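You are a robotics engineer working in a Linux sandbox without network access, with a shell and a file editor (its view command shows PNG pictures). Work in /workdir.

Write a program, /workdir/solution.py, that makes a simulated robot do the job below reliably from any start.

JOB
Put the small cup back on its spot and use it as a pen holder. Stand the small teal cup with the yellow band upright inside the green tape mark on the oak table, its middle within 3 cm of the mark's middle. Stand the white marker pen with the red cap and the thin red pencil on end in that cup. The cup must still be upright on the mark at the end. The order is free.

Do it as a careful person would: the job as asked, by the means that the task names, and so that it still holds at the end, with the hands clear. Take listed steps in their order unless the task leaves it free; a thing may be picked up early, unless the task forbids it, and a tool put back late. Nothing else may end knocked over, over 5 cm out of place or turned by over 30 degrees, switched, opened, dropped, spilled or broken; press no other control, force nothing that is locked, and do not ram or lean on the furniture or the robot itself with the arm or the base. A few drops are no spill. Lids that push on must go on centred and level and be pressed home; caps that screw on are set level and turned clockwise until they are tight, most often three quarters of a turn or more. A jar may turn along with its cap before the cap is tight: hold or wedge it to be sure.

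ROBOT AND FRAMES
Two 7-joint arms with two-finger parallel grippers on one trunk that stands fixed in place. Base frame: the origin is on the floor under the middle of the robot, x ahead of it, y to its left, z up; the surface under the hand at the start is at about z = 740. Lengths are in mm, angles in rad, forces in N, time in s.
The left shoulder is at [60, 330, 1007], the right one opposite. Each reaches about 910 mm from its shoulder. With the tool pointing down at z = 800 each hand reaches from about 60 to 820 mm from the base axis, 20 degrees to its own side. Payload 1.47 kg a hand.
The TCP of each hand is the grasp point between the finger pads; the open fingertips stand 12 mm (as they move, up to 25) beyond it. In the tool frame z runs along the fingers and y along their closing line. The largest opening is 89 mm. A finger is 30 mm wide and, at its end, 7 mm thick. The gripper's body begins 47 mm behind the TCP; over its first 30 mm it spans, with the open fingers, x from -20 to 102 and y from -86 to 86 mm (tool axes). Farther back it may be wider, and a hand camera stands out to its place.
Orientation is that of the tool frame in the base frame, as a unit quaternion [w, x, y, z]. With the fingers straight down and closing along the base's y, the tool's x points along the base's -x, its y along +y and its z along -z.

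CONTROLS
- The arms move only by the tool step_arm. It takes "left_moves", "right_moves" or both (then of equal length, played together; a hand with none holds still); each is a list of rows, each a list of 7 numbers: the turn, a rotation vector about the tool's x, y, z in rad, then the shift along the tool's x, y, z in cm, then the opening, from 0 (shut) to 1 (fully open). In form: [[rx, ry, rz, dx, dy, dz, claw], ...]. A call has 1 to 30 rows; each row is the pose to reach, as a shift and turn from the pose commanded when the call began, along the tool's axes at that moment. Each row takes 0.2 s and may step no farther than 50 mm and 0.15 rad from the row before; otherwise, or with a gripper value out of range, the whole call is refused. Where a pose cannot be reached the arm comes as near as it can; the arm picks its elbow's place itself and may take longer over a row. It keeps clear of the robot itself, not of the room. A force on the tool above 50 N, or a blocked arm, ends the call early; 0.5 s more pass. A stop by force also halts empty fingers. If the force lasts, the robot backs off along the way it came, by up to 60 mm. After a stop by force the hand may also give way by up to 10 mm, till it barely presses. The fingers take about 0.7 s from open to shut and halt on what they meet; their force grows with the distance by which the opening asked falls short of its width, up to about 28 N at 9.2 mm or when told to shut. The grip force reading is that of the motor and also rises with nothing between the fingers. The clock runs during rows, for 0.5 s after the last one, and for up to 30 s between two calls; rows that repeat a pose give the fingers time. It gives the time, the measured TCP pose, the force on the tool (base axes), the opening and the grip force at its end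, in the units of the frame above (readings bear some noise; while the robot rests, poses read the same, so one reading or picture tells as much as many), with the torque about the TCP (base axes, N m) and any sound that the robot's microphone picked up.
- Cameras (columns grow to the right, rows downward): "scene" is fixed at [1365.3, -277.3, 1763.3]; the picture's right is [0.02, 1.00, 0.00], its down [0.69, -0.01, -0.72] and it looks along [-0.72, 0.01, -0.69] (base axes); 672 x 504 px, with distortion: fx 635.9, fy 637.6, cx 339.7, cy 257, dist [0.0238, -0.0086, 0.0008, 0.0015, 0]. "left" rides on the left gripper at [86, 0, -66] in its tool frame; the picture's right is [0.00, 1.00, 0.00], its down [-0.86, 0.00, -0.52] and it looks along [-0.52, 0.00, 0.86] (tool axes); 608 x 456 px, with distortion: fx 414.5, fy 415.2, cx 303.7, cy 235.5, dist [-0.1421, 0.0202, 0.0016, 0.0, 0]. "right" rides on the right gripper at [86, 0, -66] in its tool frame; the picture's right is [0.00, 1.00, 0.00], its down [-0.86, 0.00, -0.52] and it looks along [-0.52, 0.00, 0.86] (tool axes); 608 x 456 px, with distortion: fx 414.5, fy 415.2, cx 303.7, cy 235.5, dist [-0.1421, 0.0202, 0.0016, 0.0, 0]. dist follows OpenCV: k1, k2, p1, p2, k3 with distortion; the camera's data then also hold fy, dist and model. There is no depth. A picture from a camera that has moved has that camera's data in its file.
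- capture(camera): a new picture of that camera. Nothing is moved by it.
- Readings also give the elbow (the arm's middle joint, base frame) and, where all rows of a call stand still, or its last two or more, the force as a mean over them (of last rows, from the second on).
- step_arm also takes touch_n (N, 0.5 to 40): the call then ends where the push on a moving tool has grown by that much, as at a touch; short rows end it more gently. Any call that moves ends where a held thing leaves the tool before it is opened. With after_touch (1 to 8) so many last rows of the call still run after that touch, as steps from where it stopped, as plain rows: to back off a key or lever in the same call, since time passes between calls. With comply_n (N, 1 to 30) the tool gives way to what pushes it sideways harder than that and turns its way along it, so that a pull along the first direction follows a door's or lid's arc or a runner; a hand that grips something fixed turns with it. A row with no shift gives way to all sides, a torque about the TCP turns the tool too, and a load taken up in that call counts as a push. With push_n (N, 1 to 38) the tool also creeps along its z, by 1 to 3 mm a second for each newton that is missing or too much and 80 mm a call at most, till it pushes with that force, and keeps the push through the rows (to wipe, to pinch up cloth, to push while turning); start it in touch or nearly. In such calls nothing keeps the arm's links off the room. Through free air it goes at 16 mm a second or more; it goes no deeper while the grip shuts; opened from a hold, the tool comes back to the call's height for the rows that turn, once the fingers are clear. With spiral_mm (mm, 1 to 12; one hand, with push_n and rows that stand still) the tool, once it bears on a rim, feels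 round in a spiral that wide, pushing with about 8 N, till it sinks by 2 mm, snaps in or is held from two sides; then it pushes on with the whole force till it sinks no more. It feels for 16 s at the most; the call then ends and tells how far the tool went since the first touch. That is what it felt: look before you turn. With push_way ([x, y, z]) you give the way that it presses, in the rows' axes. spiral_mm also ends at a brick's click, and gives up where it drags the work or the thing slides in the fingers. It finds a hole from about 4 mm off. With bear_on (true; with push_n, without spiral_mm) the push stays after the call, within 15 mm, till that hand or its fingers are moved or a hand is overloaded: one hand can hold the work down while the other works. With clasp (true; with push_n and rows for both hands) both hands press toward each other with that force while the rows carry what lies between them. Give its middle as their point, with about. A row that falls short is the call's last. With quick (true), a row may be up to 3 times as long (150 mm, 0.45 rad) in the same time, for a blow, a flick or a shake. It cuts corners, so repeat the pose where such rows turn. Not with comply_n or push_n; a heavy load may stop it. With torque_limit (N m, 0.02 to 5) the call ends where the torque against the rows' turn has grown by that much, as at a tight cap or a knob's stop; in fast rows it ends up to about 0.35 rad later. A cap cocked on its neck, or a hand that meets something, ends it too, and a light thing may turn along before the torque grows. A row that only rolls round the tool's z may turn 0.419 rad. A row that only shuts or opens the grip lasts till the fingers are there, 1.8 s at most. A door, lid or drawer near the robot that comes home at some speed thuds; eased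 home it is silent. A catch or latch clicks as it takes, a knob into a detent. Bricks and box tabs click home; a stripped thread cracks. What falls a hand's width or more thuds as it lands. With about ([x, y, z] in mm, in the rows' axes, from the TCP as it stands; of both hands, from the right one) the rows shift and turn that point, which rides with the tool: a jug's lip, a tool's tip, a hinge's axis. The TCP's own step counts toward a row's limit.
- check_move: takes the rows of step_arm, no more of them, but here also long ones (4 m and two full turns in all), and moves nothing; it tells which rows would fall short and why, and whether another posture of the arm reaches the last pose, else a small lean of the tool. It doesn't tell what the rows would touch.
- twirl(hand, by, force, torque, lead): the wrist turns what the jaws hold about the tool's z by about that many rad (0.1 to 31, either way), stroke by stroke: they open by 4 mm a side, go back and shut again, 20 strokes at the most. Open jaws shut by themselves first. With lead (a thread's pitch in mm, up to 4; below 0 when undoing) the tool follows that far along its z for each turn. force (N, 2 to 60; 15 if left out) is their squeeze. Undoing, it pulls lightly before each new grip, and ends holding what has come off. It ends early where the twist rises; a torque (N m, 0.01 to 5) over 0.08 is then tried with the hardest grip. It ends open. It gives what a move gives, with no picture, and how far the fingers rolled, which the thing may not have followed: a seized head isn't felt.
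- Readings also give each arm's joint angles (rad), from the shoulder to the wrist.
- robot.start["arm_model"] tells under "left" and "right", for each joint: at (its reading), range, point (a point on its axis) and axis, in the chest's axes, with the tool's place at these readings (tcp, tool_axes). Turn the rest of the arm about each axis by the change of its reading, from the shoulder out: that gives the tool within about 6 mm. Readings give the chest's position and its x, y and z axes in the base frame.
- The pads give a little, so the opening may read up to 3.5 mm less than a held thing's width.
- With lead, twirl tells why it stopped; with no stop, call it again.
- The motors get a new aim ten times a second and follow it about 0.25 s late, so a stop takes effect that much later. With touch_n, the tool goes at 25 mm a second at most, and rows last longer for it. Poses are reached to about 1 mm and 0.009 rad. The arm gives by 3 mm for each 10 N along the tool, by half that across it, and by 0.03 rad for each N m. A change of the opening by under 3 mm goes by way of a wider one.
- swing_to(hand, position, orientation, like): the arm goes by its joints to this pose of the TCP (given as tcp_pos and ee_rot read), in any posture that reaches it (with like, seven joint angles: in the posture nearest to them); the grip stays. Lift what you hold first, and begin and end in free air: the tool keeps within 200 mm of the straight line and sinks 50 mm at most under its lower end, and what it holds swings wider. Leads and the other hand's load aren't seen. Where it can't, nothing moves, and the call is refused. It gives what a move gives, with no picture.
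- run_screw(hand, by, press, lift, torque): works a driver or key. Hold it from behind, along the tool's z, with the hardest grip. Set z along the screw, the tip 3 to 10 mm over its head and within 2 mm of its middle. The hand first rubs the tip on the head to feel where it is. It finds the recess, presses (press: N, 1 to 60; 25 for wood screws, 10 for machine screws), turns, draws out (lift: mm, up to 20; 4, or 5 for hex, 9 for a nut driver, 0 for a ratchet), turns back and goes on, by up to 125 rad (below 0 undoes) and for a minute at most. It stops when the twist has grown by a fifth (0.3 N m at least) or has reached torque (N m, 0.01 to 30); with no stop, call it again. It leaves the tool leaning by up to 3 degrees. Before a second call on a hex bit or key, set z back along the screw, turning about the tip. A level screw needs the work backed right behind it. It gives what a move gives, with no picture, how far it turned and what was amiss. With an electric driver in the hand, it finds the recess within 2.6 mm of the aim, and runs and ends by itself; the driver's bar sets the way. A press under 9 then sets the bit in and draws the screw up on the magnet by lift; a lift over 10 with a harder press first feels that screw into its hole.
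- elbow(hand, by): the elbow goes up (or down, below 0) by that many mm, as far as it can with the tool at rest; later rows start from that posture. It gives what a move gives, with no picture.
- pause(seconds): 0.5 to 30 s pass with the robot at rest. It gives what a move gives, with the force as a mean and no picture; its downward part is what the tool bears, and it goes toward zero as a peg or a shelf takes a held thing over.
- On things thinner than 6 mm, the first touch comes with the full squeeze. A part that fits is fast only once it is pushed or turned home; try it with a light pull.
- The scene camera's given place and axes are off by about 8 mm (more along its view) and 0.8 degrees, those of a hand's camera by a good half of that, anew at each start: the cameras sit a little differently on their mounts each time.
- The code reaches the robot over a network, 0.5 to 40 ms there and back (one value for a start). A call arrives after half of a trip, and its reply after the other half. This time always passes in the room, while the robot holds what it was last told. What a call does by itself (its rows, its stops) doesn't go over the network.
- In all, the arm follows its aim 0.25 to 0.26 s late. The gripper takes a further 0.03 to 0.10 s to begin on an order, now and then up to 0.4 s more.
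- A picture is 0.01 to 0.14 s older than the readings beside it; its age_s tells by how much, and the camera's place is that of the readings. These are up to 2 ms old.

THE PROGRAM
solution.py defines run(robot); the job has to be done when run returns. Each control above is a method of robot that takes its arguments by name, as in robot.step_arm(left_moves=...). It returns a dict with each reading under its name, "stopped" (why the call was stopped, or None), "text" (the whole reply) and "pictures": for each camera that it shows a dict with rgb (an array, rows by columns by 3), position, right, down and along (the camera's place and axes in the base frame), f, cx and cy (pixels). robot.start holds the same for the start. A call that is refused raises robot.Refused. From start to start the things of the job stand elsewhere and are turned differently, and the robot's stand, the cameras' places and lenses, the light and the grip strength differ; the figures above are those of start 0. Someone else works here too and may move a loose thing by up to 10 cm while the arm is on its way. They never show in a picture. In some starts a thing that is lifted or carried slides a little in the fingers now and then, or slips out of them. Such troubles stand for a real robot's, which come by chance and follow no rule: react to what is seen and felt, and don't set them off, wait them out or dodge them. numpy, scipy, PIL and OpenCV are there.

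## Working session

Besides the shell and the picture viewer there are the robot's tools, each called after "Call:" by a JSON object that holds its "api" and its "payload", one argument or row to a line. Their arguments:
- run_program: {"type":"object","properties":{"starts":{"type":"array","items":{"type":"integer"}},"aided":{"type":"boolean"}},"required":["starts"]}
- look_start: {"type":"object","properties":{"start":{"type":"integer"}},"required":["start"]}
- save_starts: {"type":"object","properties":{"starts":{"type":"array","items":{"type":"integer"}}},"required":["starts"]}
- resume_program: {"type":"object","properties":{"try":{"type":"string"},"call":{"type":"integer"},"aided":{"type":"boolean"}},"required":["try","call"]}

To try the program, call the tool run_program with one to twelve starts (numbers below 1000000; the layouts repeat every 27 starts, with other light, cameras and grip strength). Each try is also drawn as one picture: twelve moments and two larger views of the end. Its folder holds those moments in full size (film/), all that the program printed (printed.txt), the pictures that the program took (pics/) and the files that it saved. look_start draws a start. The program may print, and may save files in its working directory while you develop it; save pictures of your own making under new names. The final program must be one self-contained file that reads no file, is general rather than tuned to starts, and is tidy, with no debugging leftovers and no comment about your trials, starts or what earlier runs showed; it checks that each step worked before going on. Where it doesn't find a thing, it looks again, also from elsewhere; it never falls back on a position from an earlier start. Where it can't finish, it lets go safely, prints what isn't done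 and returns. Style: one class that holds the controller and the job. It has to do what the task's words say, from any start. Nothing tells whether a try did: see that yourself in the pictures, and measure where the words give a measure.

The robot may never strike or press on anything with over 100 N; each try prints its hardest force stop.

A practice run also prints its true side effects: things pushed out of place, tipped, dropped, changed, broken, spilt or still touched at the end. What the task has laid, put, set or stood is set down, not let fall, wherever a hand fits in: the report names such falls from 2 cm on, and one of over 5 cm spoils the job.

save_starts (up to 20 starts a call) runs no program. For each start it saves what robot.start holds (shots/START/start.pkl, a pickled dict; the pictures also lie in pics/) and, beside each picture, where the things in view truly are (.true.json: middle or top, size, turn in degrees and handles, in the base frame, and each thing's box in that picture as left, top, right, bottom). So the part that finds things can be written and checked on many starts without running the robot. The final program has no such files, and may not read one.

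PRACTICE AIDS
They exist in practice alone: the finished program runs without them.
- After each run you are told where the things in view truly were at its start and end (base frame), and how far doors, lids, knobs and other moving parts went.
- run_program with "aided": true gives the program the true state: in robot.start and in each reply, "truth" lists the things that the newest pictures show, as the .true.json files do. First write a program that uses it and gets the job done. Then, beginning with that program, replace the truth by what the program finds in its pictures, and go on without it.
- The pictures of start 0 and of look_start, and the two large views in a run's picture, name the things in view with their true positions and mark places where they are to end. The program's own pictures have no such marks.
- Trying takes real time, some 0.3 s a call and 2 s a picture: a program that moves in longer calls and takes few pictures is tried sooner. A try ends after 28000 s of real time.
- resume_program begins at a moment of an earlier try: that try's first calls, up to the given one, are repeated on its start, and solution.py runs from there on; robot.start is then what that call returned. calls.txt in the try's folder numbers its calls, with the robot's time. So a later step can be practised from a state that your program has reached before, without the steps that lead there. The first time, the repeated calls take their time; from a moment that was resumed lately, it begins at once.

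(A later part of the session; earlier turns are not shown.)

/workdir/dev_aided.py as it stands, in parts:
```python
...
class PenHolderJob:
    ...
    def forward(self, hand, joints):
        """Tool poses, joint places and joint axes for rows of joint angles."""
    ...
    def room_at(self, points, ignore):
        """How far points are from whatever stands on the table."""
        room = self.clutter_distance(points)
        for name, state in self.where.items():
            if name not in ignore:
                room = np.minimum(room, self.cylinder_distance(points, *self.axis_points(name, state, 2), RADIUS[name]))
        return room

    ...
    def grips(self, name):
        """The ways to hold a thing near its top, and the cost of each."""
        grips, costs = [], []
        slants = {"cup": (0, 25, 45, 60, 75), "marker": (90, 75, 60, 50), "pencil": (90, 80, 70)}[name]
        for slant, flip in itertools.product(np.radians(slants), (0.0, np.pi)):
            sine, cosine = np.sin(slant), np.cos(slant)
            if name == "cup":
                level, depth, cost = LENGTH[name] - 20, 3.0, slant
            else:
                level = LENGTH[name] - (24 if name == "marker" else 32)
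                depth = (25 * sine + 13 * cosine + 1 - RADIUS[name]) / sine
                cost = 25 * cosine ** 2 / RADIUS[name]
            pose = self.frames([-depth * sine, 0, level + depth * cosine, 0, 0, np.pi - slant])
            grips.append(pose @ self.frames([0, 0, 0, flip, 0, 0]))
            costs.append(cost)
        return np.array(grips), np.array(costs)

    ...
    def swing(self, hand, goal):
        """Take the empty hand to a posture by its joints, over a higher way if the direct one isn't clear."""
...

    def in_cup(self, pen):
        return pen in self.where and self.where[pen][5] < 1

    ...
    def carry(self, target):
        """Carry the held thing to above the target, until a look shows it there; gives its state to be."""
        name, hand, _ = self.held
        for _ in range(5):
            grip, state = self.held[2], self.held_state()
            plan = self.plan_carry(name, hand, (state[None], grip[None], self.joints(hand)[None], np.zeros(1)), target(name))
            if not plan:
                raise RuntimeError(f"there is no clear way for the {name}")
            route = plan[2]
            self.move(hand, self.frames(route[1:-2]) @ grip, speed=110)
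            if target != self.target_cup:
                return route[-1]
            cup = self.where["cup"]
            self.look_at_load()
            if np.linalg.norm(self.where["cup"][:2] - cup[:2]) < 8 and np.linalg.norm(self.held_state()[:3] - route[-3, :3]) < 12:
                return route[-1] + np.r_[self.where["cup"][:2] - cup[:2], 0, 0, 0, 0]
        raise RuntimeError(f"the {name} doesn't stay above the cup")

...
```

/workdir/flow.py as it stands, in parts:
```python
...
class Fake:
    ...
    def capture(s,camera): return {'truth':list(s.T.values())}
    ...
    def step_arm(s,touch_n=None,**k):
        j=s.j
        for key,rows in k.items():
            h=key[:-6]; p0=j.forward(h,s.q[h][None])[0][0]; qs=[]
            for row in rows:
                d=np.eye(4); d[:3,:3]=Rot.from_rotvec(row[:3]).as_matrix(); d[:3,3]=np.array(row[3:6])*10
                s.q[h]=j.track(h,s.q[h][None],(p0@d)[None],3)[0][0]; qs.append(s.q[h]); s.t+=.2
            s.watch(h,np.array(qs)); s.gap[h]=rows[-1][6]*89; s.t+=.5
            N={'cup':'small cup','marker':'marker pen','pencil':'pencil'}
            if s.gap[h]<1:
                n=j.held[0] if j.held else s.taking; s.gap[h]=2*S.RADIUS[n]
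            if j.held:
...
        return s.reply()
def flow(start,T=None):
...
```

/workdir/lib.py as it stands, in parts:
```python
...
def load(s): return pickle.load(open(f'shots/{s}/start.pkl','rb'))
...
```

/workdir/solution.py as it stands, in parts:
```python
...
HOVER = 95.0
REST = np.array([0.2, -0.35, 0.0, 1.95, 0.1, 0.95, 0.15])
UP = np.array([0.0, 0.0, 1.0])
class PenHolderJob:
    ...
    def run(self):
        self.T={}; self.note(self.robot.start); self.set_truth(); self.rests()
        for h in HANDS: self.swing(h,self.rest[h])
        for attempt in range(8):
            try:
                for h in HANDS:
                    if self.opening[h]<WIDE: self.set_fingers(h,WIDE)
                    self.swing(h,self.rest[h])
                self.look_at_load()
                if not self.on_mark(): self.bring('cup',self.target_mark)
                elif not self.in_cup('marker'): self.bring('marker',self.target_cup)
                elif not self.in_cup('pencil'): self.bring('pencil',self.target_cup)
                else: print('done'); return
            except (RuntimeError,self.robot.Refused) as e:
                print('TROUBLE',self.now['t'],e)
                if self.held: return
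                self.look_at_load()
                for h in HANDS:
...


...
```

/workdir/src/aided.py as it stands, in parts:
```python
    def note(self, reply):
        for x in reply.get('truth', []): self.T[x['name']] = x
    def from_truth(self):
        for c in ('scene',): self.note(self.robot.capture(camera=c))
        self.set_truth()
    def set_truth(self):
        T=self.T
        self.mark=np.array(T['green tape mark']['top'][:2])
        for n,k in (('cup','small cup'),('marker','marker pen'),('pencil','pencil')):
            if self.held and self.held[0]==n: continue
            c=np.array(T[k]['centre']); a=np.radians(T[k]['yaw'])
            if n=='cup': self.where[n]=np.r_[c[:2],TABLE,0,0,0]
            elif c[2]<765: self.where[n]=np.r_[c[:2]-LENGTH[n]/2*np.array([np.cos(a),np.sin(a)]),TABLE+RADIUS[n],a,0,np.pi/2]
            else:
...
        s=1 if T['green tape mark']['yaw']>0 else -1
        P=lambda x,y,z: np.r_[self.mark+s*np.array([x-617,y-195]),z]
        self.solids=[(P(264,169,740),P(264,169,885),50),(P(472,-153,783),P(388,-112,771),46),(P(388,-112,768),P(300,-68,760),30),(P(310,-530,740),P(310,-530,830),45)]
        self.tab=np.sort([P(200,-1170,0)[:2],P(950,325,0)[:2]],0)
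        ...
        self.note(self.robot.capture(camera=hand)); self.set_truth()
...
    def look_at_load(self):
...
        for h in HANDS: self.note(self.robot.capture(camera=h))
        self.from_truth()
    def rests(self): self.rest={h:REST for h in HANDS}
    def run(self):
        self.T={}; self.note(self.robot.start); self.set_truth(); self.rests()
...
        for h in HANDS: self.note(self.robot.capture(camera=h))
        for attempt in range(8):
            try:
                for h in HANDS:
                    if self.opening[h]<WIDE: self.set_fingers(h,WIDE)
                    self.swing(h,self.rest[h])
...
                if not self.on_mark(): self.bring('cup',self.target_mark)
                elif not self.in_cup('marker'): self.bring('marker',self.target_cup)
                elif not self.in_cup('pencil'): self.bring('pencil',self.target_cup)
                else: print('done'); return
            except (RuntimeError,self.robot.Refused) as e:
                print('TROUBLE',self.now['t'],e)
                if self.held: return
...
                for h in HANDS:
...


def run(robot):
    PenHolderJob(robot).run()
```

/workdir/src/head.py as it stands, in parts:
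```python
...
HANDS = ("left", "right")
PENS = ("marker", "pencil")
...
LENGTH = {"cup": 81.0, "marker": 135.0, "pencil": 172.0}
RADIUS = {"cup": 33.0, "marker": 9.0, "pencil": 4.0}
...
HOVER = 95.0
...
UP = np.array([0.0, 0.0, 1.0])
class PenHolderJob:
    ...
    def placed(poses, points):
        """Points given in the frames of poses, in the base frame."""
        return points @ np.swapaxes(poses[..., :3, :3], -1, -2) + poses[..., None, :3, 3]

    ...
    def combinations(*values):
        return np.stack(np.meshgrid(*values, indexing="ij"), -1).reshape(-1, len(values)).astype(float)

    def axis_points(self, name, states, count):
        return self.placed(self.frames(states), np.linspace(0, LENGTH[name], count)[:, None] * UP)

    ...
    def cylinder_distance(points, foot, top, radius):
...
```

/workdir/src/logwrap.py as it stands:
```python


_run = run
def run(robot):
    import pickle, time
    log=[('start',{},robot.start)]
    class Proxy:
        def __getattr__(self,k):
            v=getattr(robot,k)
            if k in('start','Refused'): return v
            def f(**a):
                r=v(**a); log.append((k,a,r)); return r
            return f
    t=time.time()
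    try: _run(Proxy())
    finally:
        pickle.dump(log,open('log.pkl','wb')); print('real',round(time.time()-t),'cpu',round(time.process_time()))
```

```bash
cd /workdir && export OMP_NUM_THREADS=1 && python - <<'E'
s=open('src/head.py').read()
s=s.replace("REST = np.array([0.2, -0.35, 0.0, 1.95, 0.1, 0.95, 0.15])","REST = np.array([0.2, -0.35, 0.0, 1.7, 0.1, 1.15, 0.15])")
open('src/head.py','w').write(s)
s=open('src/aided.py').read()
if 'def face' not in s:
    s=s.replace('''        s=1 if T['green''','''            else:
                d=np.array([np.cos(a),np.sin(a)]); 
                if d@(c[:2]-self.where['cup'][:2])<0: a+=np.pi; d=-d
                l=np.radians(90-T[k]['tilt']); self.where[n]=np.r_[c-LENGTH[n]/2*np.r_[d*np.sin(l),np.cos(l)],a,0,l]
        s=1 if T['green''')
    s=s.replace('''    def look_at_load(self):
        for h in HANDS: self.note(self.robot.capture(camera=h))
        self.from_truth()
''','''    def face(self,hand,point):
        turns=self.combinations(0,0,0,0,np.linspace(-.6,.6,7),np.linspace(-.6,.6,7),np.linspace(-.9,.9,7))
        poses=self.forward(hand,REST+turns)[0]
        sight=point-self.placed(poses,np.array([[86.,0,-66]]))[:,0]
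        off=np.arccos((sight*(poses[:,:3,:3]@[-.517,0,.856])).sum(1)/np.linalg.norm(sight,axis=1))
        self.swing(hand,REST+turns[np.argmin(np.maximum(off,.25)+.2*np.linalg.norm(turns,axis=1))])
    def look_at_load(self):
        self.face(HANDS[self.held[1]=='left'],self.where['cup'][:3]+130*UP)
        self.look_all()
    def look_all(self):
        for h in HANDS: self.note(self.robot.capture(camera=h))
        self.from_truth()
''')
    s=s.replace('''        for h in HANDS: self.swing(h,self.rest[h])
        for attempt''','''        for h in HANDS: self.swing(h,REST+[0,0,0,0,0,.45,0])
        for h in HANDS: self.note(self.robot.capture(camera=h))
        for attempt''')
    s=s.replace('''                self.look_at_load()
                if not self.on''','''                self.look_all()
                if not self.on''').replace('''                self.look_at_load()
                for h in HANDS:''','''                self.look_all()
                for h in HANDS:''')
    open('src/aided.py','w').write(s)
s=open('flow.py').read()
s=s.replace("x['yaw']=np.degrees(st[3])\n","x['yaw']=np.degrees(st[3]); x['tilt']=90-np.degrees(st[5])\n                if 0.05<st[5]<.3 and st[2]<750: x['centre']=j.axis_points(j.held[0],np.r_[st[:2],745,st[3],0,.33],3)[1]; x['tilt']=71\n")
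open('flow.py','w').write(s)
E
cat src/head.py src/motion.py src/aided.py > dev_aided.py; (python flow.py 6 0 1 > f1.txt &  python flow.py 26 11 3 > f2.txt; wait); cat f1.txt f2.txt | grep -v '^ *\['; cat dev_aided.py src/logwrap.py > solution.py
```

```text
6 cL mR mL pR pL pL pL pL t 215 pole 303 lim 0.73 dev 89 sink 33 cpu 21 []
0 cR mR pR pL pL pL pL pL t 209 pole 73 lim 0.63 dev 79 sink 13 cpu 22 []
1 cR mR pL pR pR pR pR pR t 219 pole 54 lim 0.59 dev 78 sink 0 cpu 25 []
26 cL mL pL pR pL pL pL pL t 215 pole 292 lim 0.71 dev 74 sink 26 cpu 23 []
11 cL mR pR pL pL pL pL pL t 215 pole 286 lim 0.78 dev 76 sink 21 cpu 22 []
3 cR mR pL pR pR pR pR pR t 220 pole 10 lim 0.59 dev 99 sink 26 cpu 23 []
```

```bash
cd /workdir && export OMP_NUM_THREADS=1 && cat > t6.py <<'E'
from flow import *
f=Fake(11); j=f.j; pl=j.plan
def plan(name,target):
    r=pl(name,target)
    if name=='pencil':
        print(j.where,target[0][:3],target[1],r is None); sys.exit()
    return r
take=j.take
def tk(name,*a): f.taking=name; return take(name,*a)
j.take=tk; j.plan=plan; j.run()
E
python t6.py; grep -n "tilt" flow.py
```

```text
lowered cup -14.0
lowered marker -14.0
{'cup': array([617., 244., 740.,   0.,   0.,   0.]), 'marker': array([617.  , 238.  , 756.  ,   1.31,   0.  ,   0.14]), 'pencil': array([649.65,  16.8 , 744.  ,  -1.34,   0.  ,   1.57])} [[626.   223.   744.    -3.14   0.     0.14]
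 [629.   226.   744.    -2.88   0.     0.14]
 [635.   232.   744.    -2.62   0.     0.14]] [2.9  2.86 2.22 2.05 1.65 1.26 1.24 1.88 1.81 1.9  2.16 2.18 2.68 2.9  2.87 2.59 1.93 1.36 1.68 1.82 2.04 2.59 2.85 2.9 ] True
39:                st=j.held_state(); x=s.T[N[j.held[0]]]; x['centre']=j.axis_points(j.held[0],st,3)[1]; x['yaw']=np.degrees(st[3]); x['tilt']=90-np.degrees(st[5])
40:                if 0.05<st[5]<.3 and st[2]<750: x['centre']=j.axis_points(j.held[0],np.r_[st[:2],745,st[3],0,.33],3)[1]; x['tilt']=71
```

```bash
cd /workdir && export OMP_NUM_THREADS=1 && python - <<'E'
s=open('src/motion.py').read()
s=s.replace('''                room = np.minimum(room, self.cylinder_distance(points, *self.axis_points(name, state, 2), RADIUS[name]))
''','''                distance = self.cylinder_distance(points, *self.axis_points(name, state, 2), RADIUS[name])
                # A pen in the cup gives way, so it may be brushed at need.
                room = np.minimum(room, np.maximum(distance, 0.6 * distance + 8) if self.in_cup(name) else distance)
''')
s=s.replace("return pen in self.where and self.where[pen][5] < 1","return name in PENS and name in self.where and self.where[name][5] < 1").replace("def in_cup(self, pen)","def in_cup(self, name)")
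s=s.replace('(24 if name == "marker" else 32)','(24 if name == "marker" else 28)')
open('src/motion.py','w').write(s)
s=open('flow.py').read()
s=s.replace("st[2]<750","st[2]<760")
open('flow.py','w').write(s)
E
cat src/head.py src/motion.py src/aided.py > dev_aided.py; (python flow.py 6 0 1 > f1.txt &  python flow.py 26 11 3 > f2.txt; wait); cat f1.txt f2.txt | grep -v '^ *\['; cat dev_aided.py src/logwrap.py > solution.py
```

```text
6 cL mR mL pR t 133 pole 296 lim 0.42 dev 94 sink 33 cpu 7 ['done']
0 cR mR pR t 105 pole 73 lim 0.63 dev 79 sink 13 cpu 5 ['done']
1 cR mR pR t 112 pole 54 lim 0.59 dev 78 sink 34 cpu 6 ['done']
26 cL mL pR t 113 pole 292 lim 0.71 dev 74 sink 26 cpu 5 ['done']
11 cL mR pL t 104 pole 286 lim 0.78 dev 63 sink 21 cpu 5 ['done']
3 cR mR pR t 110 pole 10 lim 0.59 dev 99 sink 26 cpu 5 ['done']/workdir/dev_aided.py:592: RuntimeWarning: invalid value encountered in arccos
  off=np.arccos((sight*(poses[:,:3,:3]@[-.517,0,.856])).sum(1)/np.linalg.norm(sight,axis=1))
```

```bash
cd /workdir && sed -i 's/off=np.arccos((sight/off=np.arccos(.999*(sight/' src/aided.py && cat src/head.py src/motion.py src/aided.py > dev_aided.py; cat dev_aided.py src/logwrap.py > solution.py; df -h . | tail -1; du -sh runs
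```

```text
/dev/vda        252G  1.9G   80G   3% /
296M	runs
```

Call:
{"api": "run_program", "payload": {
  "starts": [0,1,2,3,6,7,9,10,15,17,18,21],
  "aided": true
}}

```text
start 0: the program ran to its end; ended at 134 s after 100 calls; force stops 0; side effects: none; picture: runs/007_start0/film.png
truly, at the start (base frame, mm): small cup middle [259.0, -185.0, 780.0], turned -165.0 degrees; green tape mark top [533.0, -445.0, 740.0], turned -90.0 degrees; marker pen middle [488.0, -162.0, 749.0], turned 168.0 degrees; pencil middle [719.0, -267.0, 744.0], turned 12.0 degrees; foam windscreen middle [720.0, -117.0, 777.0], turned -26.0 degrees
truly, at the end (base frame, mm): small cup middle [533.0, -446.0, 780.0], turned -165.0 degrees; green tape mark top [533.0, -445.0, 740.0], turned -90.0 degrees; marker pen middle [542.0, -459.0, 811.0], turned -47.0 degrees; pencil middle [540.0, -451.0, 825.0], turned 118.0 degrees
truly, parts that move: microphone mute button slides from 0 (shut) to 2 (open) mm: -0 at the start, -0 to -0 on the way, -0 at the end; speaker volume up button slides from 0 (shut) to 2 (open) mm: -0 at the start, -0 to -0 on the way, -0 at the end; speaker play button slides from 0 (shut) to 2 (open) mm: -0 at the start, -0 to -0 on the way, -0 at the end; speaker volume down button slides from 0 (shut) to 2 (open) mm: -0 at the start, -0 to -0 on the way, -0 at the end
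lowered cup -0.8213203435597052
TROUBLE 45.0 the marker is no longer where it was
lowered marker 1.098570851750651
TROUBLE 91.5 it found no way there; nothing moved
lowered pencil 1.203686194941156
done
real 420 cpu 8

start 1: the program ran to its end; ended at 119 s after 84 calls; force stops 0; side effects: none; picture: runs/007_start1/film.png
truly, at the start (base frame, mm): small cup middle [375.0, -177.0, 780.0], turned -15.0 degrees; green tape mark top [583.0, -395.0, 740.0], turned -90.0 degrees; marker pen middle [329.0, 16.0, 749.0], turned -122.0 degrees; pencil middle [523.0, -133.0, 744.0], turned -44.0 degrees; foam windscreen middle [770.0, -67.0, 777.0], turned -26.0 degrees
truly, at the end (base frame, mm): small cup middle [583.0, -395.0, 780.0], turned -34.0 degrees; green tape mark top [583.0, -395.0, 740.0], turned -90.0 degrees; marker pen middle [592.0, -410.0, 811.0], turned -50.0 degrees; pencil middle [568.0, -411.0, 816.0], turned 61.0 degrees
truly, parts that move: yellow pole clamp slides from -547 (shut) to 514 (open) mm: -0 at the start, -0 to -0 on the way, -0 at the end; microphone mute button slides from 0 (shut) to 2 (open) mm: -0 at the start, -0 to -0 on the way, -0 at the end
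lowered cup 0.07867965644038577
lowered marker 2.107471775108479
lowered pencil 1.1591264160410901
done
real 347 cpu 7

start 2: the program ran to its end; ended at 189 s after 144 calls; force stops 0; side effects: none; picture: runs/007_start2/film.png
truly, at the start (base frame, mm): small cup middle [607.0, 5.0, 780.0], turned -12.0 degrees; green tape mark top [667.0, 245.0, 740.0], turned 90.0 degrees; marker pen middle [803.0, -120.0, 749.0], turned 28.0 degrees; pencil middle [543.0, 287.0, 744.0], turned -69.0 degrees; foam windscreen middle [480.0, -83.0, 777.0], turned 154.0 degrees; microphone middle [425.0, -55.0, 768.0], turned 154.0 degrees; black speaker middle [314.0, 219.0, 802.0], turned -38.0 degrees
truly, at the end (base frame, mm): small cup middle [667.0, 245.0, 780.0], turned 8.0 degrees; green tape mark top [667.0, 245.0, 740.0], turned 90.0 degrees; marker pen middle [675.0, 229.0, 812.0], turned 123.0 degrees; pencil middle [680.0, 265.0, 818.0], turned 35.0 degrees
truly, parts that move: speaker volume up button slides from 0 (shut) to 2 (open) mm: -0 at the start, -0 to -0 on the way, -0 at the end; speaker play button slides from 0 (shut) to 2 (open) mm: -0 at the start, -0 to -0 on the way, -0 at the end; microphone mute button slides from 0 (shut) to 2 (open) mm: -0 at the start, -0 to -0 on the way, -0 at the end; yellow pole clamp slides from -547 (shut) to 514 (open) mm: -0 at the start, -0 to -0 on the way, -0 at the end
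lowered cup -0.11892336110997803
lowered marker 0.02800000000002001
TROUBLE 84.2 the marker has left the fingers
TROUBLE 103.2 the marker has left the fingers
lowered marker 2.041875312582988
lowered pencil 2.6745201497304834
done
real 588 cpu 11

start 3: the program ran to its end; ended at 118 s after 83 calls; force stops 0; side effects: none; picture: runs/007_start3/film.png
truly, at the start (base frame, mm): small cup middle [379.0, -257.0, 780.0], turned 39.0 degrees; green tape mark top [633.0, -445.0, 740.0], turned -90.0 degrees; marker pen middle [372.0, -6.0, 749.0], turned 101.0 degrees; pencil middle [641.0, -182.0, 744.0], turned 127.0 degrees
truly, at the end (base frame, mm): small cup middle [633.0, -445.0, 780.0], turned 19.0 degrees; green tape mark top [633.0, -445.0, 740.0], turned -90.0 degrees; marker pen middle [627.0, -461.0, 811.0], turned 74.0 degrees; pencil middle [649.0, -462.0, 818.0], turned -62.0 degrees
truly, parts that move: yellow pole clamp slides from -547 (shut) to 514 (open) mm: -0 at the start, -0 to -0 on the way, -0 at the end; clamp thumb screw turns from 0 (shut) to 180 (open) degrees: 0 at the start, 0 to 0 on the way, 0 at the end; microphone mute button slides from 0 (shut) to 2 (open) mm: -0 at the start, -0 to -0 on the way, -0 at the end
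lowered cup -0.20000000000004547
lowered marker 2.155696761500849
lowered pencil 2.448104841542772
done
real 327 cpu 6

start 6: the program ran to its end; ended at 156 s after 111 calls; force stops 0; side effects: none; picture: runs/007_start6/film.png
truly, at the start (base frame, mm): small cup middle [647.0, -115.0, 780.0], turned -26.0 degrees; green tape mark top [617.0, 245.0, 740.0], turned 90.0 degrees; marker pen middle [783.0, -84.0, 749.0], turned 82.0 degrees; pencil middle [430.0, 271.0, 744.0], turned 66.0 degrees; black speaker middle [264.0, 219.0, 802.0], turned -38.0 degrees; cereal bowl middle [330.0, -670.0, 774.0], turned 90.0 degrees; blue wooden block middle [570.0, -600.0, 760.0], turned 87.0 degrees; green wooden block middle [630.0, -700.0, 760.0], turned 121.0 degrees; yellow wooden block middle [520.0, -490.0, 760.0], turned 104.0 degrees; red wooden block middle [620.0, -520.0, 760.0], turned 70.0 degrees; red tomato tub middle [310.0, -480.0, 780.0], turned 120.0 degrees; yellow corn tub middle [620.0, -820.0, 768.0], turned 120.0 degrees; microphone mute button middle [344.0, -40.0, 783.0], slid to -0.0 (shut 0.0, open 2.0); microphone middle [375.0, -55.0, 768.0], turned 154.0 degrees; grey tray middle [380.0, -930.0, 757.0], turned -180.0 degrees
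truly, at the end (base frame, mm): small cup middle [617.0, 245.0, 780.0], turned 31.0 degrees; green tape mark top [617.0, 245.0, 740.0], turned 90.0 degrees; marker pen middle [629.0, 257.0, 810.0], turned 52.0 degrees; pencil middle [620.0, 268.0, 818.0], turned -123.0 degrees
truly, parts that move: microphone mute button slides from 0 (shut) to 2 (open) mm: -0 at the start, -0 to -0 on the way, -0 at the end; speaker volume up button slides from 0 (shut) to 2 (open) mm: -0 at the start, -0 to -0 on the way, -0 at the end; yellow pole clamp slides from -547 (shut) to 514 (open) mm: -0 at the start, -0 to -0 on the way, -0 at the end
TROUBLE 17.2 the cup is no longer where it was
lowered cup 0.27867965644020387
lowered marker -0.2986858210282435
lowered marker 2.1928941644423503
lowered pencil 0.873809452008345
done
real 458 cpu 10

start 7: the program ran to its end; ended at 124 s after 98 calls; force stops 0; side effects: none; picture: runs/007_start7/film.png
truly, at the start (base frame, mm): small cup middle [582.0, -298.0, 780.0], turned -74.0 degrees; green tape mark top [583.0, -394.0, 740.0], turned -90.0 degrees; marker pen middle [306.0, -188.0, 749.0], turned -59.0 degrees; pencil middle [730.0, -266.0, 744.0], turned -69.0 degrees
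truly, at the end (base frame, mm): small cup middle [583.0, -394.0, 780.0], turned -72.0 degrees; green tape mark top [583.0, -394.0, 740.0], turned -90.0 degrees; marker pen middle [591.0, -409.0, 811.0], turned -51.0 degrees; pencil middle [605.0, -402.0, 817.0], turned 137.0 degrees
truly, parts that move: microphone mute button slides from 0 (shut) to 2 (open) mm: -0 at the start, -0 to -0 on the way, -0 at the end; yellow pole clamp slides from -547 (shut) to 514 (open) mm: -0 at the start, -0 to -0 on the way, -0 at the end; clamp thumb screw turns from 0 (shut) to 180 (open) degrees: 0 at the start, 0 to 0 on the way, 0 at the end
TROUBLE 15.4 the cup is no longer where it was
lowered cup -0.3189233611101372
lowered marker 1.8563944856027774
lowered pencil 0.7577635528355131
done
real 378 cpu 8

start 9: the program ran to its end; ended at 123 s after 94 calls; force stops 0; side effects: none; picture: runs/007_start9/film.png
truly, at the start (base frame, mm): small cup middle [596.0, 269.0, 780.0], turned 164.0 degrees; green tape mark top [617.0, 195.0, 740.0], turned 90.0 degrees; marker pen middle [737.0, -239.0, 749.0], turned -24.0 degrees; pencil middle [386.0, 69.0, 744.0], turned -59.0 degrees; black speaker middle [264.0, 169.0, 802.0], turned -38.0 degrees; microphone mute button middle [344.0, -90.0, 783.0], slid to -0.0 (shut 0.0, open 2.0); foam windscreen middle [430.0, -133.0, 777.0], turned 154.0 degrees; microphone middle [376.0, -105.0, 768.0], turned 154.0 degrees
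truly, at the end (base frame, mm): small cup middle [618.0, 195.0, 780.0], turned -176.0 degrees; marker pen middle [628.0, 210.0, 810.0], turned -121.0 degrees; pencil middle [617.0, 219.0, 818.0], turned 72.0 degrees
truly, parts that move: microphone mute button slides from 0 (shut) to 2 (open) mm: -0 at the start, -0 to -0 on the way, -0 at the end; speaker volume up button slides from 0 (shut) to 2 (open) mm: -0 at the start, -0 to -0 on the way, -0 at the end; speaker play button slides from 0 (shut) to 2 (open) mm: -0 at the start, -0 to -0 on the way, -0 at the end; speaker volume down button slides from 0 (shut) to 2 (open) mm: -0 at the start, -0 to -0 on the way, -0 at the end; speaker power button slides from 0 (shut) to 2 (open) mm: -0 at the start, -0 to -0 on the way, -0 at the end
lowered cup 0.38107663889002197
TROUBLE 43.6 the marker is no longer where it was
lowered marker 1.756215100302711
lowered pencil 1.0493483769738532
done
real 363 cpu 7

start 10: the program ran to its end; ended at 147 s after 104 calls; force stops 0; side effects: none; picture: runs/007_start10/film.png
truly, at the start (base frame, mm): small cup middle [787.0, 85.0, 780.0], turned 33.0 degrees; green tape mark top [617.0, 244.0, 740.0], turned 90.0 degrees; marker pen middle [670.0, -138.0, 749.0], turned 72.0 degrees; pencil middle [583.0, 341.0, 744.0], turned 13.0 degrees; microphone mute button middle [344.0, -40.0, 783.0], slid to -0.0 (shut 0.0, open 2.0); foam windscreen middle [430.0, -83.0, 777.0], turned 154.0 degrees; microphone middle [375.0, -56.0, 768.0], turned 154.0 degrees; black speaker middle [264.0, 219.0, 802.0], turned -38.0 degrees
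truly, at the end (base frame, mm): small cup middle [617.0, 243.0, 780.0], turned 120.0 degrees; green tape mark top [617.0, 244.0, 740.0], turned 90.0 degrees; marker pen middle [623.0, 259.0, 811.0], turned 81.0 degrees; pencil middle [638.0, 235.0, 816.0], turned 173.0 degrees
truly, parts that move: microphone mute button slides from 0 (shut) to 2 (open) mm: -0 at the start, -0 to -0 on the way, -0 at the end; speaker volume up button slides from 0 (shut) to 2 (open) mm: -0 at the start, -0 to -0 on the way, -0 at the end
TROUBLE 26.6 the cup has left the fingers
lowered cup 1.1786796564402948
lowered marker 2.076435814788283
lowered pencil 0.8783500508013731
done
real 402 cpu 7

start 15: the program ran to its end; ended at 116 s after 83 calls; force stops 0; side effects: none; picture: runs/007_start15/film.png
truly, at the start (base frame, mm): small cup middle [673.0, 172.0, 780.0], turned 48.0 degrees; green tape mark top [617.0, 194.0, 740.0], turned 90.0 degrees; marker pen middle [754.0, -69.0, 749.0], turned -154.0 degrees; pencil middle [430.0, 133.0, 744.0], turned 140.0 degrees; foam windscreen middle [430.0, -133.0, 777.0], turned 154.0 degrees; black speaker middle [264.0, 169.0, 802.0], turned -38.0 degrees; microphone middle [375.0, -106.0, 768.0], turned 154.0 degrees; microphone mute button middle [344.0, -90.0, 783.0], slid to -0.0 (shut 0.0, open 2.0)
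truly, at the end (base frame, mm): small cup middle [617.0, 194.0, 780.0], turned 48.0 degrees; marker pen middle [628.0, 195.0, 807.0], turned 24.0 degrees; pencil middle [632.0, 211.0, 817.0], turned -157.0 degrees
truly, parts that move: microphone mute button slides from 0 (shut) to 2 (open) mm: -0 at the start, -0 to -0 on the way, -0 at the end; speaker play button slides from 0 (shut) to 2 (open) mm: -0 at the start, -0 to -0 on the way, -0 at the end
lowered cup 0.28107663888999923
lowered marker 2.4781158263662064
lowered pencil 0.9637802479815036
done
real 310 cpu 6

start 17: the program crashed; ended at 53 s after 43 calls; force stops 0; side effects: none; picture: runs/007_start17/film.png
truly, at the start (base frame, mm): small cup middle [799.0, 176.0, 780.0], turned -116.0 degrees; green tape mark top [617.0, 194.0, 740.0], turned 90.0 degrees; marker pen middle [526.0, 66.0, 749.0], turned 54.0 degrees; pencil middle [476.0, 219.0, 744.0], turned 60.0 degrees; black speaker middle [264.0, 169.0, 802.0], turned -38.0 degrees; microphone mute button middle [344.0, -90.0, 783.0], slid to -0.0 (shut 0.0, open 2.0); foam windscreen middle [430.0, -133.0, 777.0], turned 154.0 degrees; microphone middle [375.0, -106.0, 768.0], turned 154.0 degrees
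truly, at the end (base frame, mm): small cup middle [622.0, 196.0, 780.0], turned -104.0 degrees; green tape mark top [617.0, 194.0, 740.0], turned 90.0 degrees; marker pen middle [553.0, 124.0, 749.0], turned 136.0 degrees; pencil middle [476.0, 219.0, 744.0], turned 60.0 degrees; foam windscreen middle [430.0, -133.0, 777.0], turned 154.0 degrees; microphone middle [375.0, -106.0, 768.0], turned 154.0 degrees; microphone mute button middle [344.0, -90.0, 783.0], slid to -0.0 (shut 0.0, open 2.0); black speaker middle [264.0, 169.0, 802.0], turned -38.0 degrees
truly, parts that move: microphone mute button slides from 0 (shut) to 2 (open) mm: -0 at the start, -0 to -0 on the way, -0 at the end; speaker volume up button slides from 0 (shut) to 2 (open) mm: -0 at the start, -0 to -0 on the way, -0 at the end
lowered cup 21.28107663889
TROUBLE 51.7 the marker has left the fingers
real 146 cpu 4
Traceback (most recent call last):
  File "solution.py", line 612, in run
    elif not self.in_cup('marker'): self.bring('marker',self.target_cup)
                                    ~~~~~~~~~~^^^^^^^^^^^^^^^^^^^^^^^^^^
  File "solution.py", line 559, in bring
    height = self.lower(self.carry(target))
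                        ~~~~~~~~~~^^^^^^^^
  File "solution.py", line 526, in carry
    self.move(hand, self.frames(route[1:-2]) @ grip, speed=110)
    ~~~~~~~~~^^^^^^^^^^^^^^^^^^^^^^^^^^^^^^^^^^^^^^^^^^^^^^^^^^
  File "solution.py", line 443, in move
    raise RuntimeError(f"the {name} has left the fingers")
RuntimeError: the marker has left the fingers

During handling of the above exception, another exception occurred:

Traceback (most recent call last):
  File "solution.py", line 639, in run
    try: _run(Proxy())
         ~~~~^^^^^^^^^
  File "solution.py", line 624, in run
    PenHolderJob(robot).run()
    ~~~~~~~~~~~~~~~~~~~~~~~^^
  File "solution.py", line 620, in run
    if self.aim[h][2,3]<850: self.move(h,[self.shifted(self.aim[h],75*UP)])
                             ~~~~~~~~~^^^^^^^^^^^^^^^^^^^^^^^^^^^^^^^^^^^^^
  File "solution.py", line 447, in move
    raise RuntimeError(self.now["stopped"] or f"the {hand} hand fell short of its way")
RuntimeError: stopped in row 1 (right hand): the held thing left the tool; the commanded pose is now the measured one

start 18: the program ran to its end; ended at 121 s after 92 calls; force stops 0; side effects: none; picture: runs/007_start18/film.png
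truly, at the start (base frame, mm): small cup middle [629.0, -89.0, 780.0], turned -136.0 degrees; green tape mark top [617.0, 194.0, 740.0], turned 90.0 degrees; marker pen middle [714.0, -88.0, 749.0], turned -97.0 degrees; pencil middle [476.0, 53.0, 744.0], turned -18.0 degrees; speaker volume up button middle [239.0, 137.0, 838.0], slid to -0.0 (shut 0.0, open 2.0); black speaker middle [264.0, 169.0, 802.0], turned -38.0 degrees; speaker play button middle [239.0, 137.0, 816.0], slid to -0.0 (shut 0.0, open 2.0); speaker volume down button middle [239.0, 137.0, 794.0], slid to -0.0 (shut 0.0, open 2.0); speaker power button middle [239.0, 137.0, 772.0], slid to -0.0 (shut 0.0, open 2.0); microphone mute button middle [344.0, -90.0, 783.0], slid to -0.0 (shut 0.0, open 2.0); foam windscreen middle [430.0, -133.0, 777.0], turned 154.0 degrees; microphone middle [375.0, -106.0, 768.0], turned 154.0 degrees
truly, at the end (base frame, mm): small cup middle [617.0, 193.0, 780.0], turned -138.0 degrees; green tape mark top [617.0, 194.0, 740.0], turned 90.0 degrees; marker pen middle [629.0, 204.0, 811.0], turned -141.0 degrees; pencil middle [641.0, 195.0, 818.0], turned -145.0 degrees
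truly, parts that move: speaker volume up button slides from 0 (shut) to 2 (open) mm: -0 at the start, -0 to -0 on the way, -0 at the end; speaker play button slides from 0 (shut) to 2 (open) mm: -0 at the start, -0 to -0 on the way, -0 at the end; speaker volume down button slides from 0 (shut) to 2 (open) mm: -0 at the start, -0 to -0 on the way, -0 at the end; speaker power button slides from 0 (shut) to 2 (open) mm: -0 at the start, -0 to -0 on the way, -0 at the end; microphone mute button slides from 0 (shut) to 2 (open) mm: -0 at the start, -0 to -0 on the way, -0 at the end
TROUBLE 16.6 the cup is no longer where it was
lowered cup 0.28107663888999923
lowered marker 2.079469940507124
lowered pencil 0.9786616005856104
done
real 359 cpu 8

start 21: the program ran to its end; ended at 165 s after 123 calls; force stops 0; side effects: none; picture: runs/007_start21/film.png
truly, at the start (base frame, mm): small cup middle [597.0, 44.0, 780.0], turned 35.0 degrees; green tape mark top [617.0, 194.0, 740.0], turned 90.0 degrees; marker pen middle [852.0, -247.0, 749.0], turned 8.0 degrees; pencil middle [663.0, -40.0, 744.0], turned 170.0 degrees; microphone mute button middle [344.0, -90.0, 783.0], slid to -0.0 (shut 0.0, open 2.0); foam windscreen middle [430.0, -133.0, 777.0], turned 154.0 degrees; black speaker middle [264.0, 169.0, 802.0], turned -38.0 degrees; microphone middle [375.0, -106.0, 768.0], turned 154.0 degrees
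truly, at the end (base frame, mm): small cup middle [614.0, 192.0, 780.0], turned 54.0 degrees; green tape mark top [617.0, 194.0, 740.0], turned 90.0 degrees; marker pen middle [622.0, 175.0, 812.0], turned -59.0 degrees; pencil middle [628.0, 211.0, 818.0], turned 30.0 degrees
truly, parts that move: microphone mute button slides from 0 (shut) to 2 (open) mm: -0 at the start, -0 to -0 on the way, -0 at the end; yellow pole clamp slides from -547 (shut) to 514 (open) mm: -0 at the start, -0 to -0 on the way, -0 at the end
lowered cup 37.081076638889954
TROUBLE 55.1 the marker has left the fingers
lowered marker 0.6860339735794696
TROUBLE 120.4 the pencil has left the fingers
lowered pencil 1.4314329207647916
done
real 622 cpu 9
```

```bash
cd /workdir && cat > inhand.py <<'E'
import pickle,numpy as np,sys
from scipy.spatial.transform import Rotation as Rot
np.set_printoptions(precision=1,suppress=True,linewidth=220)
for d in sys.argv[1:]:
    L=pickle.load(open(f'runs/{d}/log.pkl','rb')); print(d); name=None; after=0
    for i,(k,a,r) in enumerate(L):
        if k!='step_arm': continue
        h=[x for x in a if x.endswith('moves')][0][:-6]; rows=a[h+'_moves']
        if rows[-1][6]>0: name=None; continue
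        p=np.array(r[h+'_tcp_pos']); R=Rot.from_quat(np.roll(r[h+'_ee_rot'],-1)).as_matrix()
        T={x['name']:x for x in r.get('truth',[]) if x['name'] in('small cup','marker pen','pencil')}
        if not name: name=min(T,key=lambda n:np.linalg.norm(T[n]['centre']-p))
        x=T.get(name)
        if not x: continue
        print(i,r['t'],h[0],len(rows),name[:7],'gap',r[h+'_finger_gap'],'F',r[h+'_finger_force'],'fz',r[h+'_ft_force'][2],'rel',R.T@(x['centre']-p),'z',x['centre'][2],'tilt',x['tilt'],'toolz',round(np.degrees(np.arccos(-R[2,2]))),(r['stopped'] or '')[11:62])
E
python inhand.py 007_start2 007_start10 007_start17 007_start21
```

```text
007_start2
18 23.8 l 6 small c gap 64.8 F 24.8 fz 0.3 rel [-8.7  0.3 20.9] z 781.0 tilt 0 toolz 25 
19 27.2 l 13 small c gap 64.8 F 24.4 fz -0.8 rel [-9.2 -0.1 21.2] z 817.0 tilt 0 toolz 25 
20 27.9 l 1 small c gap 64.8 F 24.8 fz -0.3 rel [-8.8 -0.4 21.1] z 817.0 tilt 0 toolz 25 
21 29.4 l 5 small c gap 64.8 F 25.1 fz 0.0 rel [-9.5  0.  21.5] z 792.0 tilt 0 toolz 25 
22 32.0 l 17 small c gap 64.8 F 24.9 fz 1.1 rel [-8.6 -0.  20.9] z 781.0 tilt 0 toolz 25 row 10 (left hand): the force on the tool changed b
38 50.7 r 6 marker  gap 17.0 F 25.1 fz 0.1 rel [42.7  1.7 32. ] z 749.0 tilt 0 toolz 15 
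39 55.1 r 17 marker  gap 17.0 F 24.3 fz -1.0 rel [42.8  1.  31.9] z 780.0 tilt 0 toolz 15 
40 55.8 r 1 marker  gap 17.0 F 23.8 fz -1.1 rel [42.5  1.1 32.1] z 780.0 tilt 0 toolz 15 
41 57.1 r 4 marker  gap 17.0 F 24.7 fz 0.4 rel [42.  1. 32.] z 762.0 tilt 0 toolz 15 
42 59.8 r 17 marker  gap 17.0 F 24.0 fz 1.4 rel [41.9  1.5 31.8] z 749.0 tilt 0 toolz 15 row 11 (right hand): the force on the tool changed 
60 81.8 l 6 marker  gap 16.9 F 17.7 fz -0.3 rel [41.8  1.2 32.5] z 749.0 tilt 0 toolz 15 
61 84.2 l 17 marker  gap 0.1 F 20.1 fz 0.6 rel [27.2 16.3 55.5] z 749.0 tilt 0 toolz 15 row 9 (left hand): the held thing left the tool; th
65 85.6 l 4 marker  gap 0.1 F 20.1 fz 1.2 rel [  8.5  15.1 126.8] z 749.0 tilt 0 toolz 15 
79 101.2 l 6 marker  gap 16.7 F 24.0 fz -0.4 rel [41.5  1.4 32.8] z 749.0 tilt 0 toolz 15 
80 103.2 l 27 marker  gap 0.0 F 20.2 fz -0.2 rel [27.1 26.8 57.4] z 749.0 tilt 0 toolz 15 row 7 (left hand): the held thing left the tool; th
84 104.6 l 4 marker  gap 0.0 F 20.8 fz 0.1 rel [  9.   26.  130.7] z 749.0 tilt 0 toolz 15 
98 120.9 l 6 marker  gap 16.7 F 19.7 fz -0.2 rel [41.3  1.4 31.6] z 749.0 tilt 3 toolz 15 
99 127.5 l 26 marker  gap 16.7 F 20.0 fz -0.4 rel [40.6  1.2 32.6] z 913.0 tilt 85 toolz 67 
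104 130.0 l 1 marker  gap 16.7 F 20.1 fz -0.5 rel [40.5  1.2 32.6] z 913.0 tilt 85 toolz 67 
105 134.3 l 19 marker  gap 16.7 F 19.5 fz -0.2 rel [40.9  1.5 31.9] z 823.0 tilt 85 toolz 67 
106 136.5 l 17 marker  gap 16.7 F 19.7 fz 0.3 rel [41.   1.8 32.2] z 813.0 tilt 85 toolz 67 row 8 (left hand): the force on the tool changed by
124 157.5 l 6 pencil gap 7.7 F 24.9 fz 1.1 rel [-58.9  -0.3  21.8] z 744.0 tilt 0 toolz 0 
125 162.0 l 19 pencil gap 7.7 F 25.0 fz -1.0 rel [-59.   -0.4  22.4] z 916.0 tilt 5 toolz 5 
126 166.1 l 18 pencil gap 7.7 F 24.7 fz -0.2 rel [-59.9  -0.7  21.7] z 993.0 tilt 82 toolz 82 
131 167.9 l 1 pencil gap 7.7 F 24.6 fz -0.4 rel [-59.2  -0.2  22.4] z 994.0 tilt 82 toolz 82 
132 171.6 l 16 pencil gap 7.7 F 24.8 fz -0.1 rel [-59.3  -0.5  22.1] z 914.0 tilt 82 toolz 82 
133 175.1 l 15 pencil gap 7.7 F 25.2 fz 0.0 rel [-59.5  -0.1  21.6] z 840.0 tilt 82 toolz 82 
134 177.3 l 17 pencil gap 7.7 F 25.4 fz 0.4 rel [-58.8   0.2  21.9] z 831.0 tilt 82 toolz 82 row 9 (left hand): the force on the tool changed by
007_start10
18 22.8 l 6 small c gap 65.4 F 27.8 fz 0.2 rel [-9.5 -0.3 21.5] z 781.0 tilt 0 toolz 25 
19 26.6 l 13 small c gap 7.8 F 21.5 fz 1.6 rel [  2.4 -34.3  54.7] z 791.0 tilt 29 toolz 25 
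23 28.0 l 4 small c gap 7.8 F 20.7 fz 0.0 rel [  2.5 -33.1  56.2] z 866.0 tilt 29 toolz 25 
38 45.6 l 6 small c gap 65.3 F 27.8 fz -1.0 rel [-14.4   0.   16.8] z 781.0 tilt 0 toolz 45 
39 47.5 l 5 small c gap 64.8 F 27.1 fz 0.2 rel [-15.   -0.3  17.2] z 816.0 tilt 1 toolz 45 
40 48.2 l 1 small c gap 64.8 F 26.4 fz 0.7 rel [-15.2  -0.4  17.1] z 816.0 tilt 1 toolz 45 
41 49.7 l 5 small c gap 64.8 F 26.7 fz -0.1 rel [-15.3   0.4  16.8] z 792.0 tilt 1 toolz 45 
42 52.1 l 17 small c gap 64.8 F 26.8 fz 0.1 rel [-15.3   0.5  17.6] z 781.0 tilt 1 toolz 45 row 9 (left hand): the force on the tool changed by
60 76.2 r 6 marker  gap 20.1 F 28.0 fz -0.2 rel [-43.4   0.8  17.2] z 749.0 tilt 1 toolz 0 
61 81.2 r 22 marker  gap 20.1 F 27.8 fz 0.5 rel [-43.8   0.2  17.1] z 914.0 tilt 82 toolz 82 
65 82.0 r 1 marker  gap 20.1 F 27.6 fz 0.5 rel [-44.2   0.4  17.6] z 913.0 tilt 82 toolz 82 
66 86.5 r 19 marker  gap 20.1 F 27.8 fz -1.6 rel [-44.    0.5  17. ] z 821.0 tilt 82 toolz 82 
67 88.8 r 17 marker  gap 20.1 F 27.9 fz -0.3 rel [-43.6   0.7  16.8] z 813.0 tilt 82 toolz 82 row 9 (right hand): the force on the tool changed b
85 115.9 l 6 pencil gap 7.8 F 3.2 fz 0.4 rel [53.3 -0.1 47. ] z 744.0 tilt 0 toolz 20 
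86 120.8 l 21 pencil gap 7.8 F 3.1 fz 0.4 rel [52.  -0.1 50.3] z 861.0 tilt 9 toolz 13 
87 125.3 l 20 pencil gap 7.8 F 3.1 fz 0.8 rel [52.2  0.4 50.2] z 940.0 tilt 84 toolz 62 
92 127.3 l 1 pencil gap 7.8 F 2.5 fz 0.1 rel [51.7 -0.4 49.7] z 941.0 tilt 84 toolz 62 
93 131.9 l 20 pencil gap 7.8 F 2.7 fz -0.2 rel [52.  -0.2 50. ] z 842.0 tilt 84 toolz 62 
94 134.3 l 17 pencil gap 7.8 F 2.8 fz -0.1 rel [51.5  0.3 49.6] z 831.0 tilt 84 toolz 62 row 10 (left hand): the force on the tool changed b
007_start17
19 23.3 l 6 small c gap 65.7 F 27.9 fz -0.1 rel [-9.1 -0.4 21.4] z 781.0 tilt 0 toolz 25 
20 26.2 l 10 small c gap 65.1 F 27.9 fz -0.3 rel [-10.2   0.5  20.9] z 816.0 tilt 1 toolz 25 
21 26.9 l 1 small c gap 65.1 F 27.9 fz -0.4 rel [-10.6   0.2  21.7] z 815.0 tilt 1 toolz 25 
22 28.4 l 5 small c gap 64.7 F 27.4 fz 0.8 rel [-14.    0.2  42. ] z 781.0 tilt 0 toolz 25 row 5 (left hand): the force on the tool changed by
38 47.2 r 6 marker  gap 16.7 F 20.0 fz 0.1 rel [40.9  1.6 32.6] z 749.0 tilt 0 toolz 15 
39 51.7 r 17 marker  gap 0.0 F 22.9 fz 0.4 rel [17.3  4.2 97.5] z 749.0 tilt 18 toolz 1 
43 52.5 r 4 marker  gap 0.0 F 22.4 fz 0.4 rel [17.6  4.6 98.3] z 749.0 tilt 18 toolz 1 row 1 (right hand): the held thing left the tool; t
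007_start21
17 21.7 l 6 small c gap 64.6 F 27.6 fz 0.1 rel [-8.4 -0.3 21.9] z 781.0 tilt 0 toolz 25 
18 24.2 l 9 small c gap 64.6 F 26.6 fz 1.9 rel [-26.6  -0.   53.6] z 781.0 tilt 0 toolz 25 
19 24.9 l 1 small c gap 64.6 F 26.5 fz 2.1 rel [-26.7  -0.1  53.5] z 781.0 tilt 0 toolz 25 
20 25.8 l 5 small c gap 64.6 F 26.2 fz 0.6 rel [-26.   -0.2  53.8] z 781.0 tilt 0 toolz 25 row 2 (left hand): the force on the tool changed by
37 46.1 r 6 marker  gap 16.6 F 21.0 fz 1.2 rel [40.8  0.3 36.8] z 749.0 tilt 1 toolz 17 
38 50.9 r 20 marker  gap 16.6 F 21.6 fz -0.3 rel [41.  -0.5 37.3] z 799.0 tilt 12 toolz 6 
39 55.1 r 20 marker  gap 0.0 F 21.3 fz -1.2 rel [116.1 -73.1 196.7] z 749.0 tilt 18 toolz 52 row 19 (right hand): the held thing left the tool; 
57 73.5 l 6 marker  gap 20.5 F 26.2 fz -0.4 rel [37.   0.8 45.5] z 749.0 tilt 20 toolz 30 
58 79.0 l 20 marker  gap 20.5 F 26.2 fz -0.1 rel [35.8  0.4 45.4] z 828.0 tilt 22 toolz 20 
59 83.3 l 19 marker  gap 20.5 F 25.8 fz -0.5 rel [35.4 -0.2 46.6] z 915.0 tilt 85 toolz 52 
64 85.2 l 1 marker  gap 20.5 F 26.3 fz -0.1 rel [35.5 -0.1 46.5] z 915.0 tilt 85 toolz 52 
65 89.5 l 19 marker  gap 20.0 F 25.9 fz -0.5 rel [35.9 -0.4 46.9] z 824.0 tilt 85 toolz 52 
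66 91.9 l 17 marker  gap 20.0 F 26.1 fz 0.3 rel [35.4 -0.3 46.2] z 813.0 tilt 85 toolz 52 row 9 (left hand): the force on the tool changed by
85 116.3 l 6 pencil gap 7.6 F 27.8 fz -0.5 rel [58.7  0.4 21.7] z 744.0 tilt 0 toolz 0 
86 120.4 l 18 pencil gap 0.2 F 22.8 fz 0.4 rel [ 80.7 -22.3  69.5] z 744.0 tilt 18 toolz 5 row 17 (left hand): the held thing left the tool; t
90 121.8 l 4 pencil gap 0.2 F 23.0 fz -1.0 rel [ 88.4 -23.  141.7] z 744.0 tilt 18 toolz 5 
106 140.2 l 6 pencil gap 6.9 F 27.8 fz -0.2 rel [57.8  0.3 21.3] z 744.0 tilt 18 toolz 0 
107 146.3 l 27 pencil gap 6.6 F 27.6 fz -1.8 rel [58.6 -0.  21.9] z 931.0 tilt 82 toolz 82 
112 148.3 l 1 pencil gap 6.6 F 28.0 fz 0.4 rel [58.6  0.2 22.1] z 931.0 tilt 82 toolz 82 
113 152.7 l 19 pencil gap 6.6 F 27.6 fz 0.1 rel [57.5 -0.1 21.8] z 841.0 tilt 82 toolz 82 
114 154.8 l 17 pencil gap 6.6 F 28.0 fz 0.3 rel [57.7  0.2 21.9] z 831.0 tilt 82 toolz 82 row 8 (left hand): the force on the tool changed by
```

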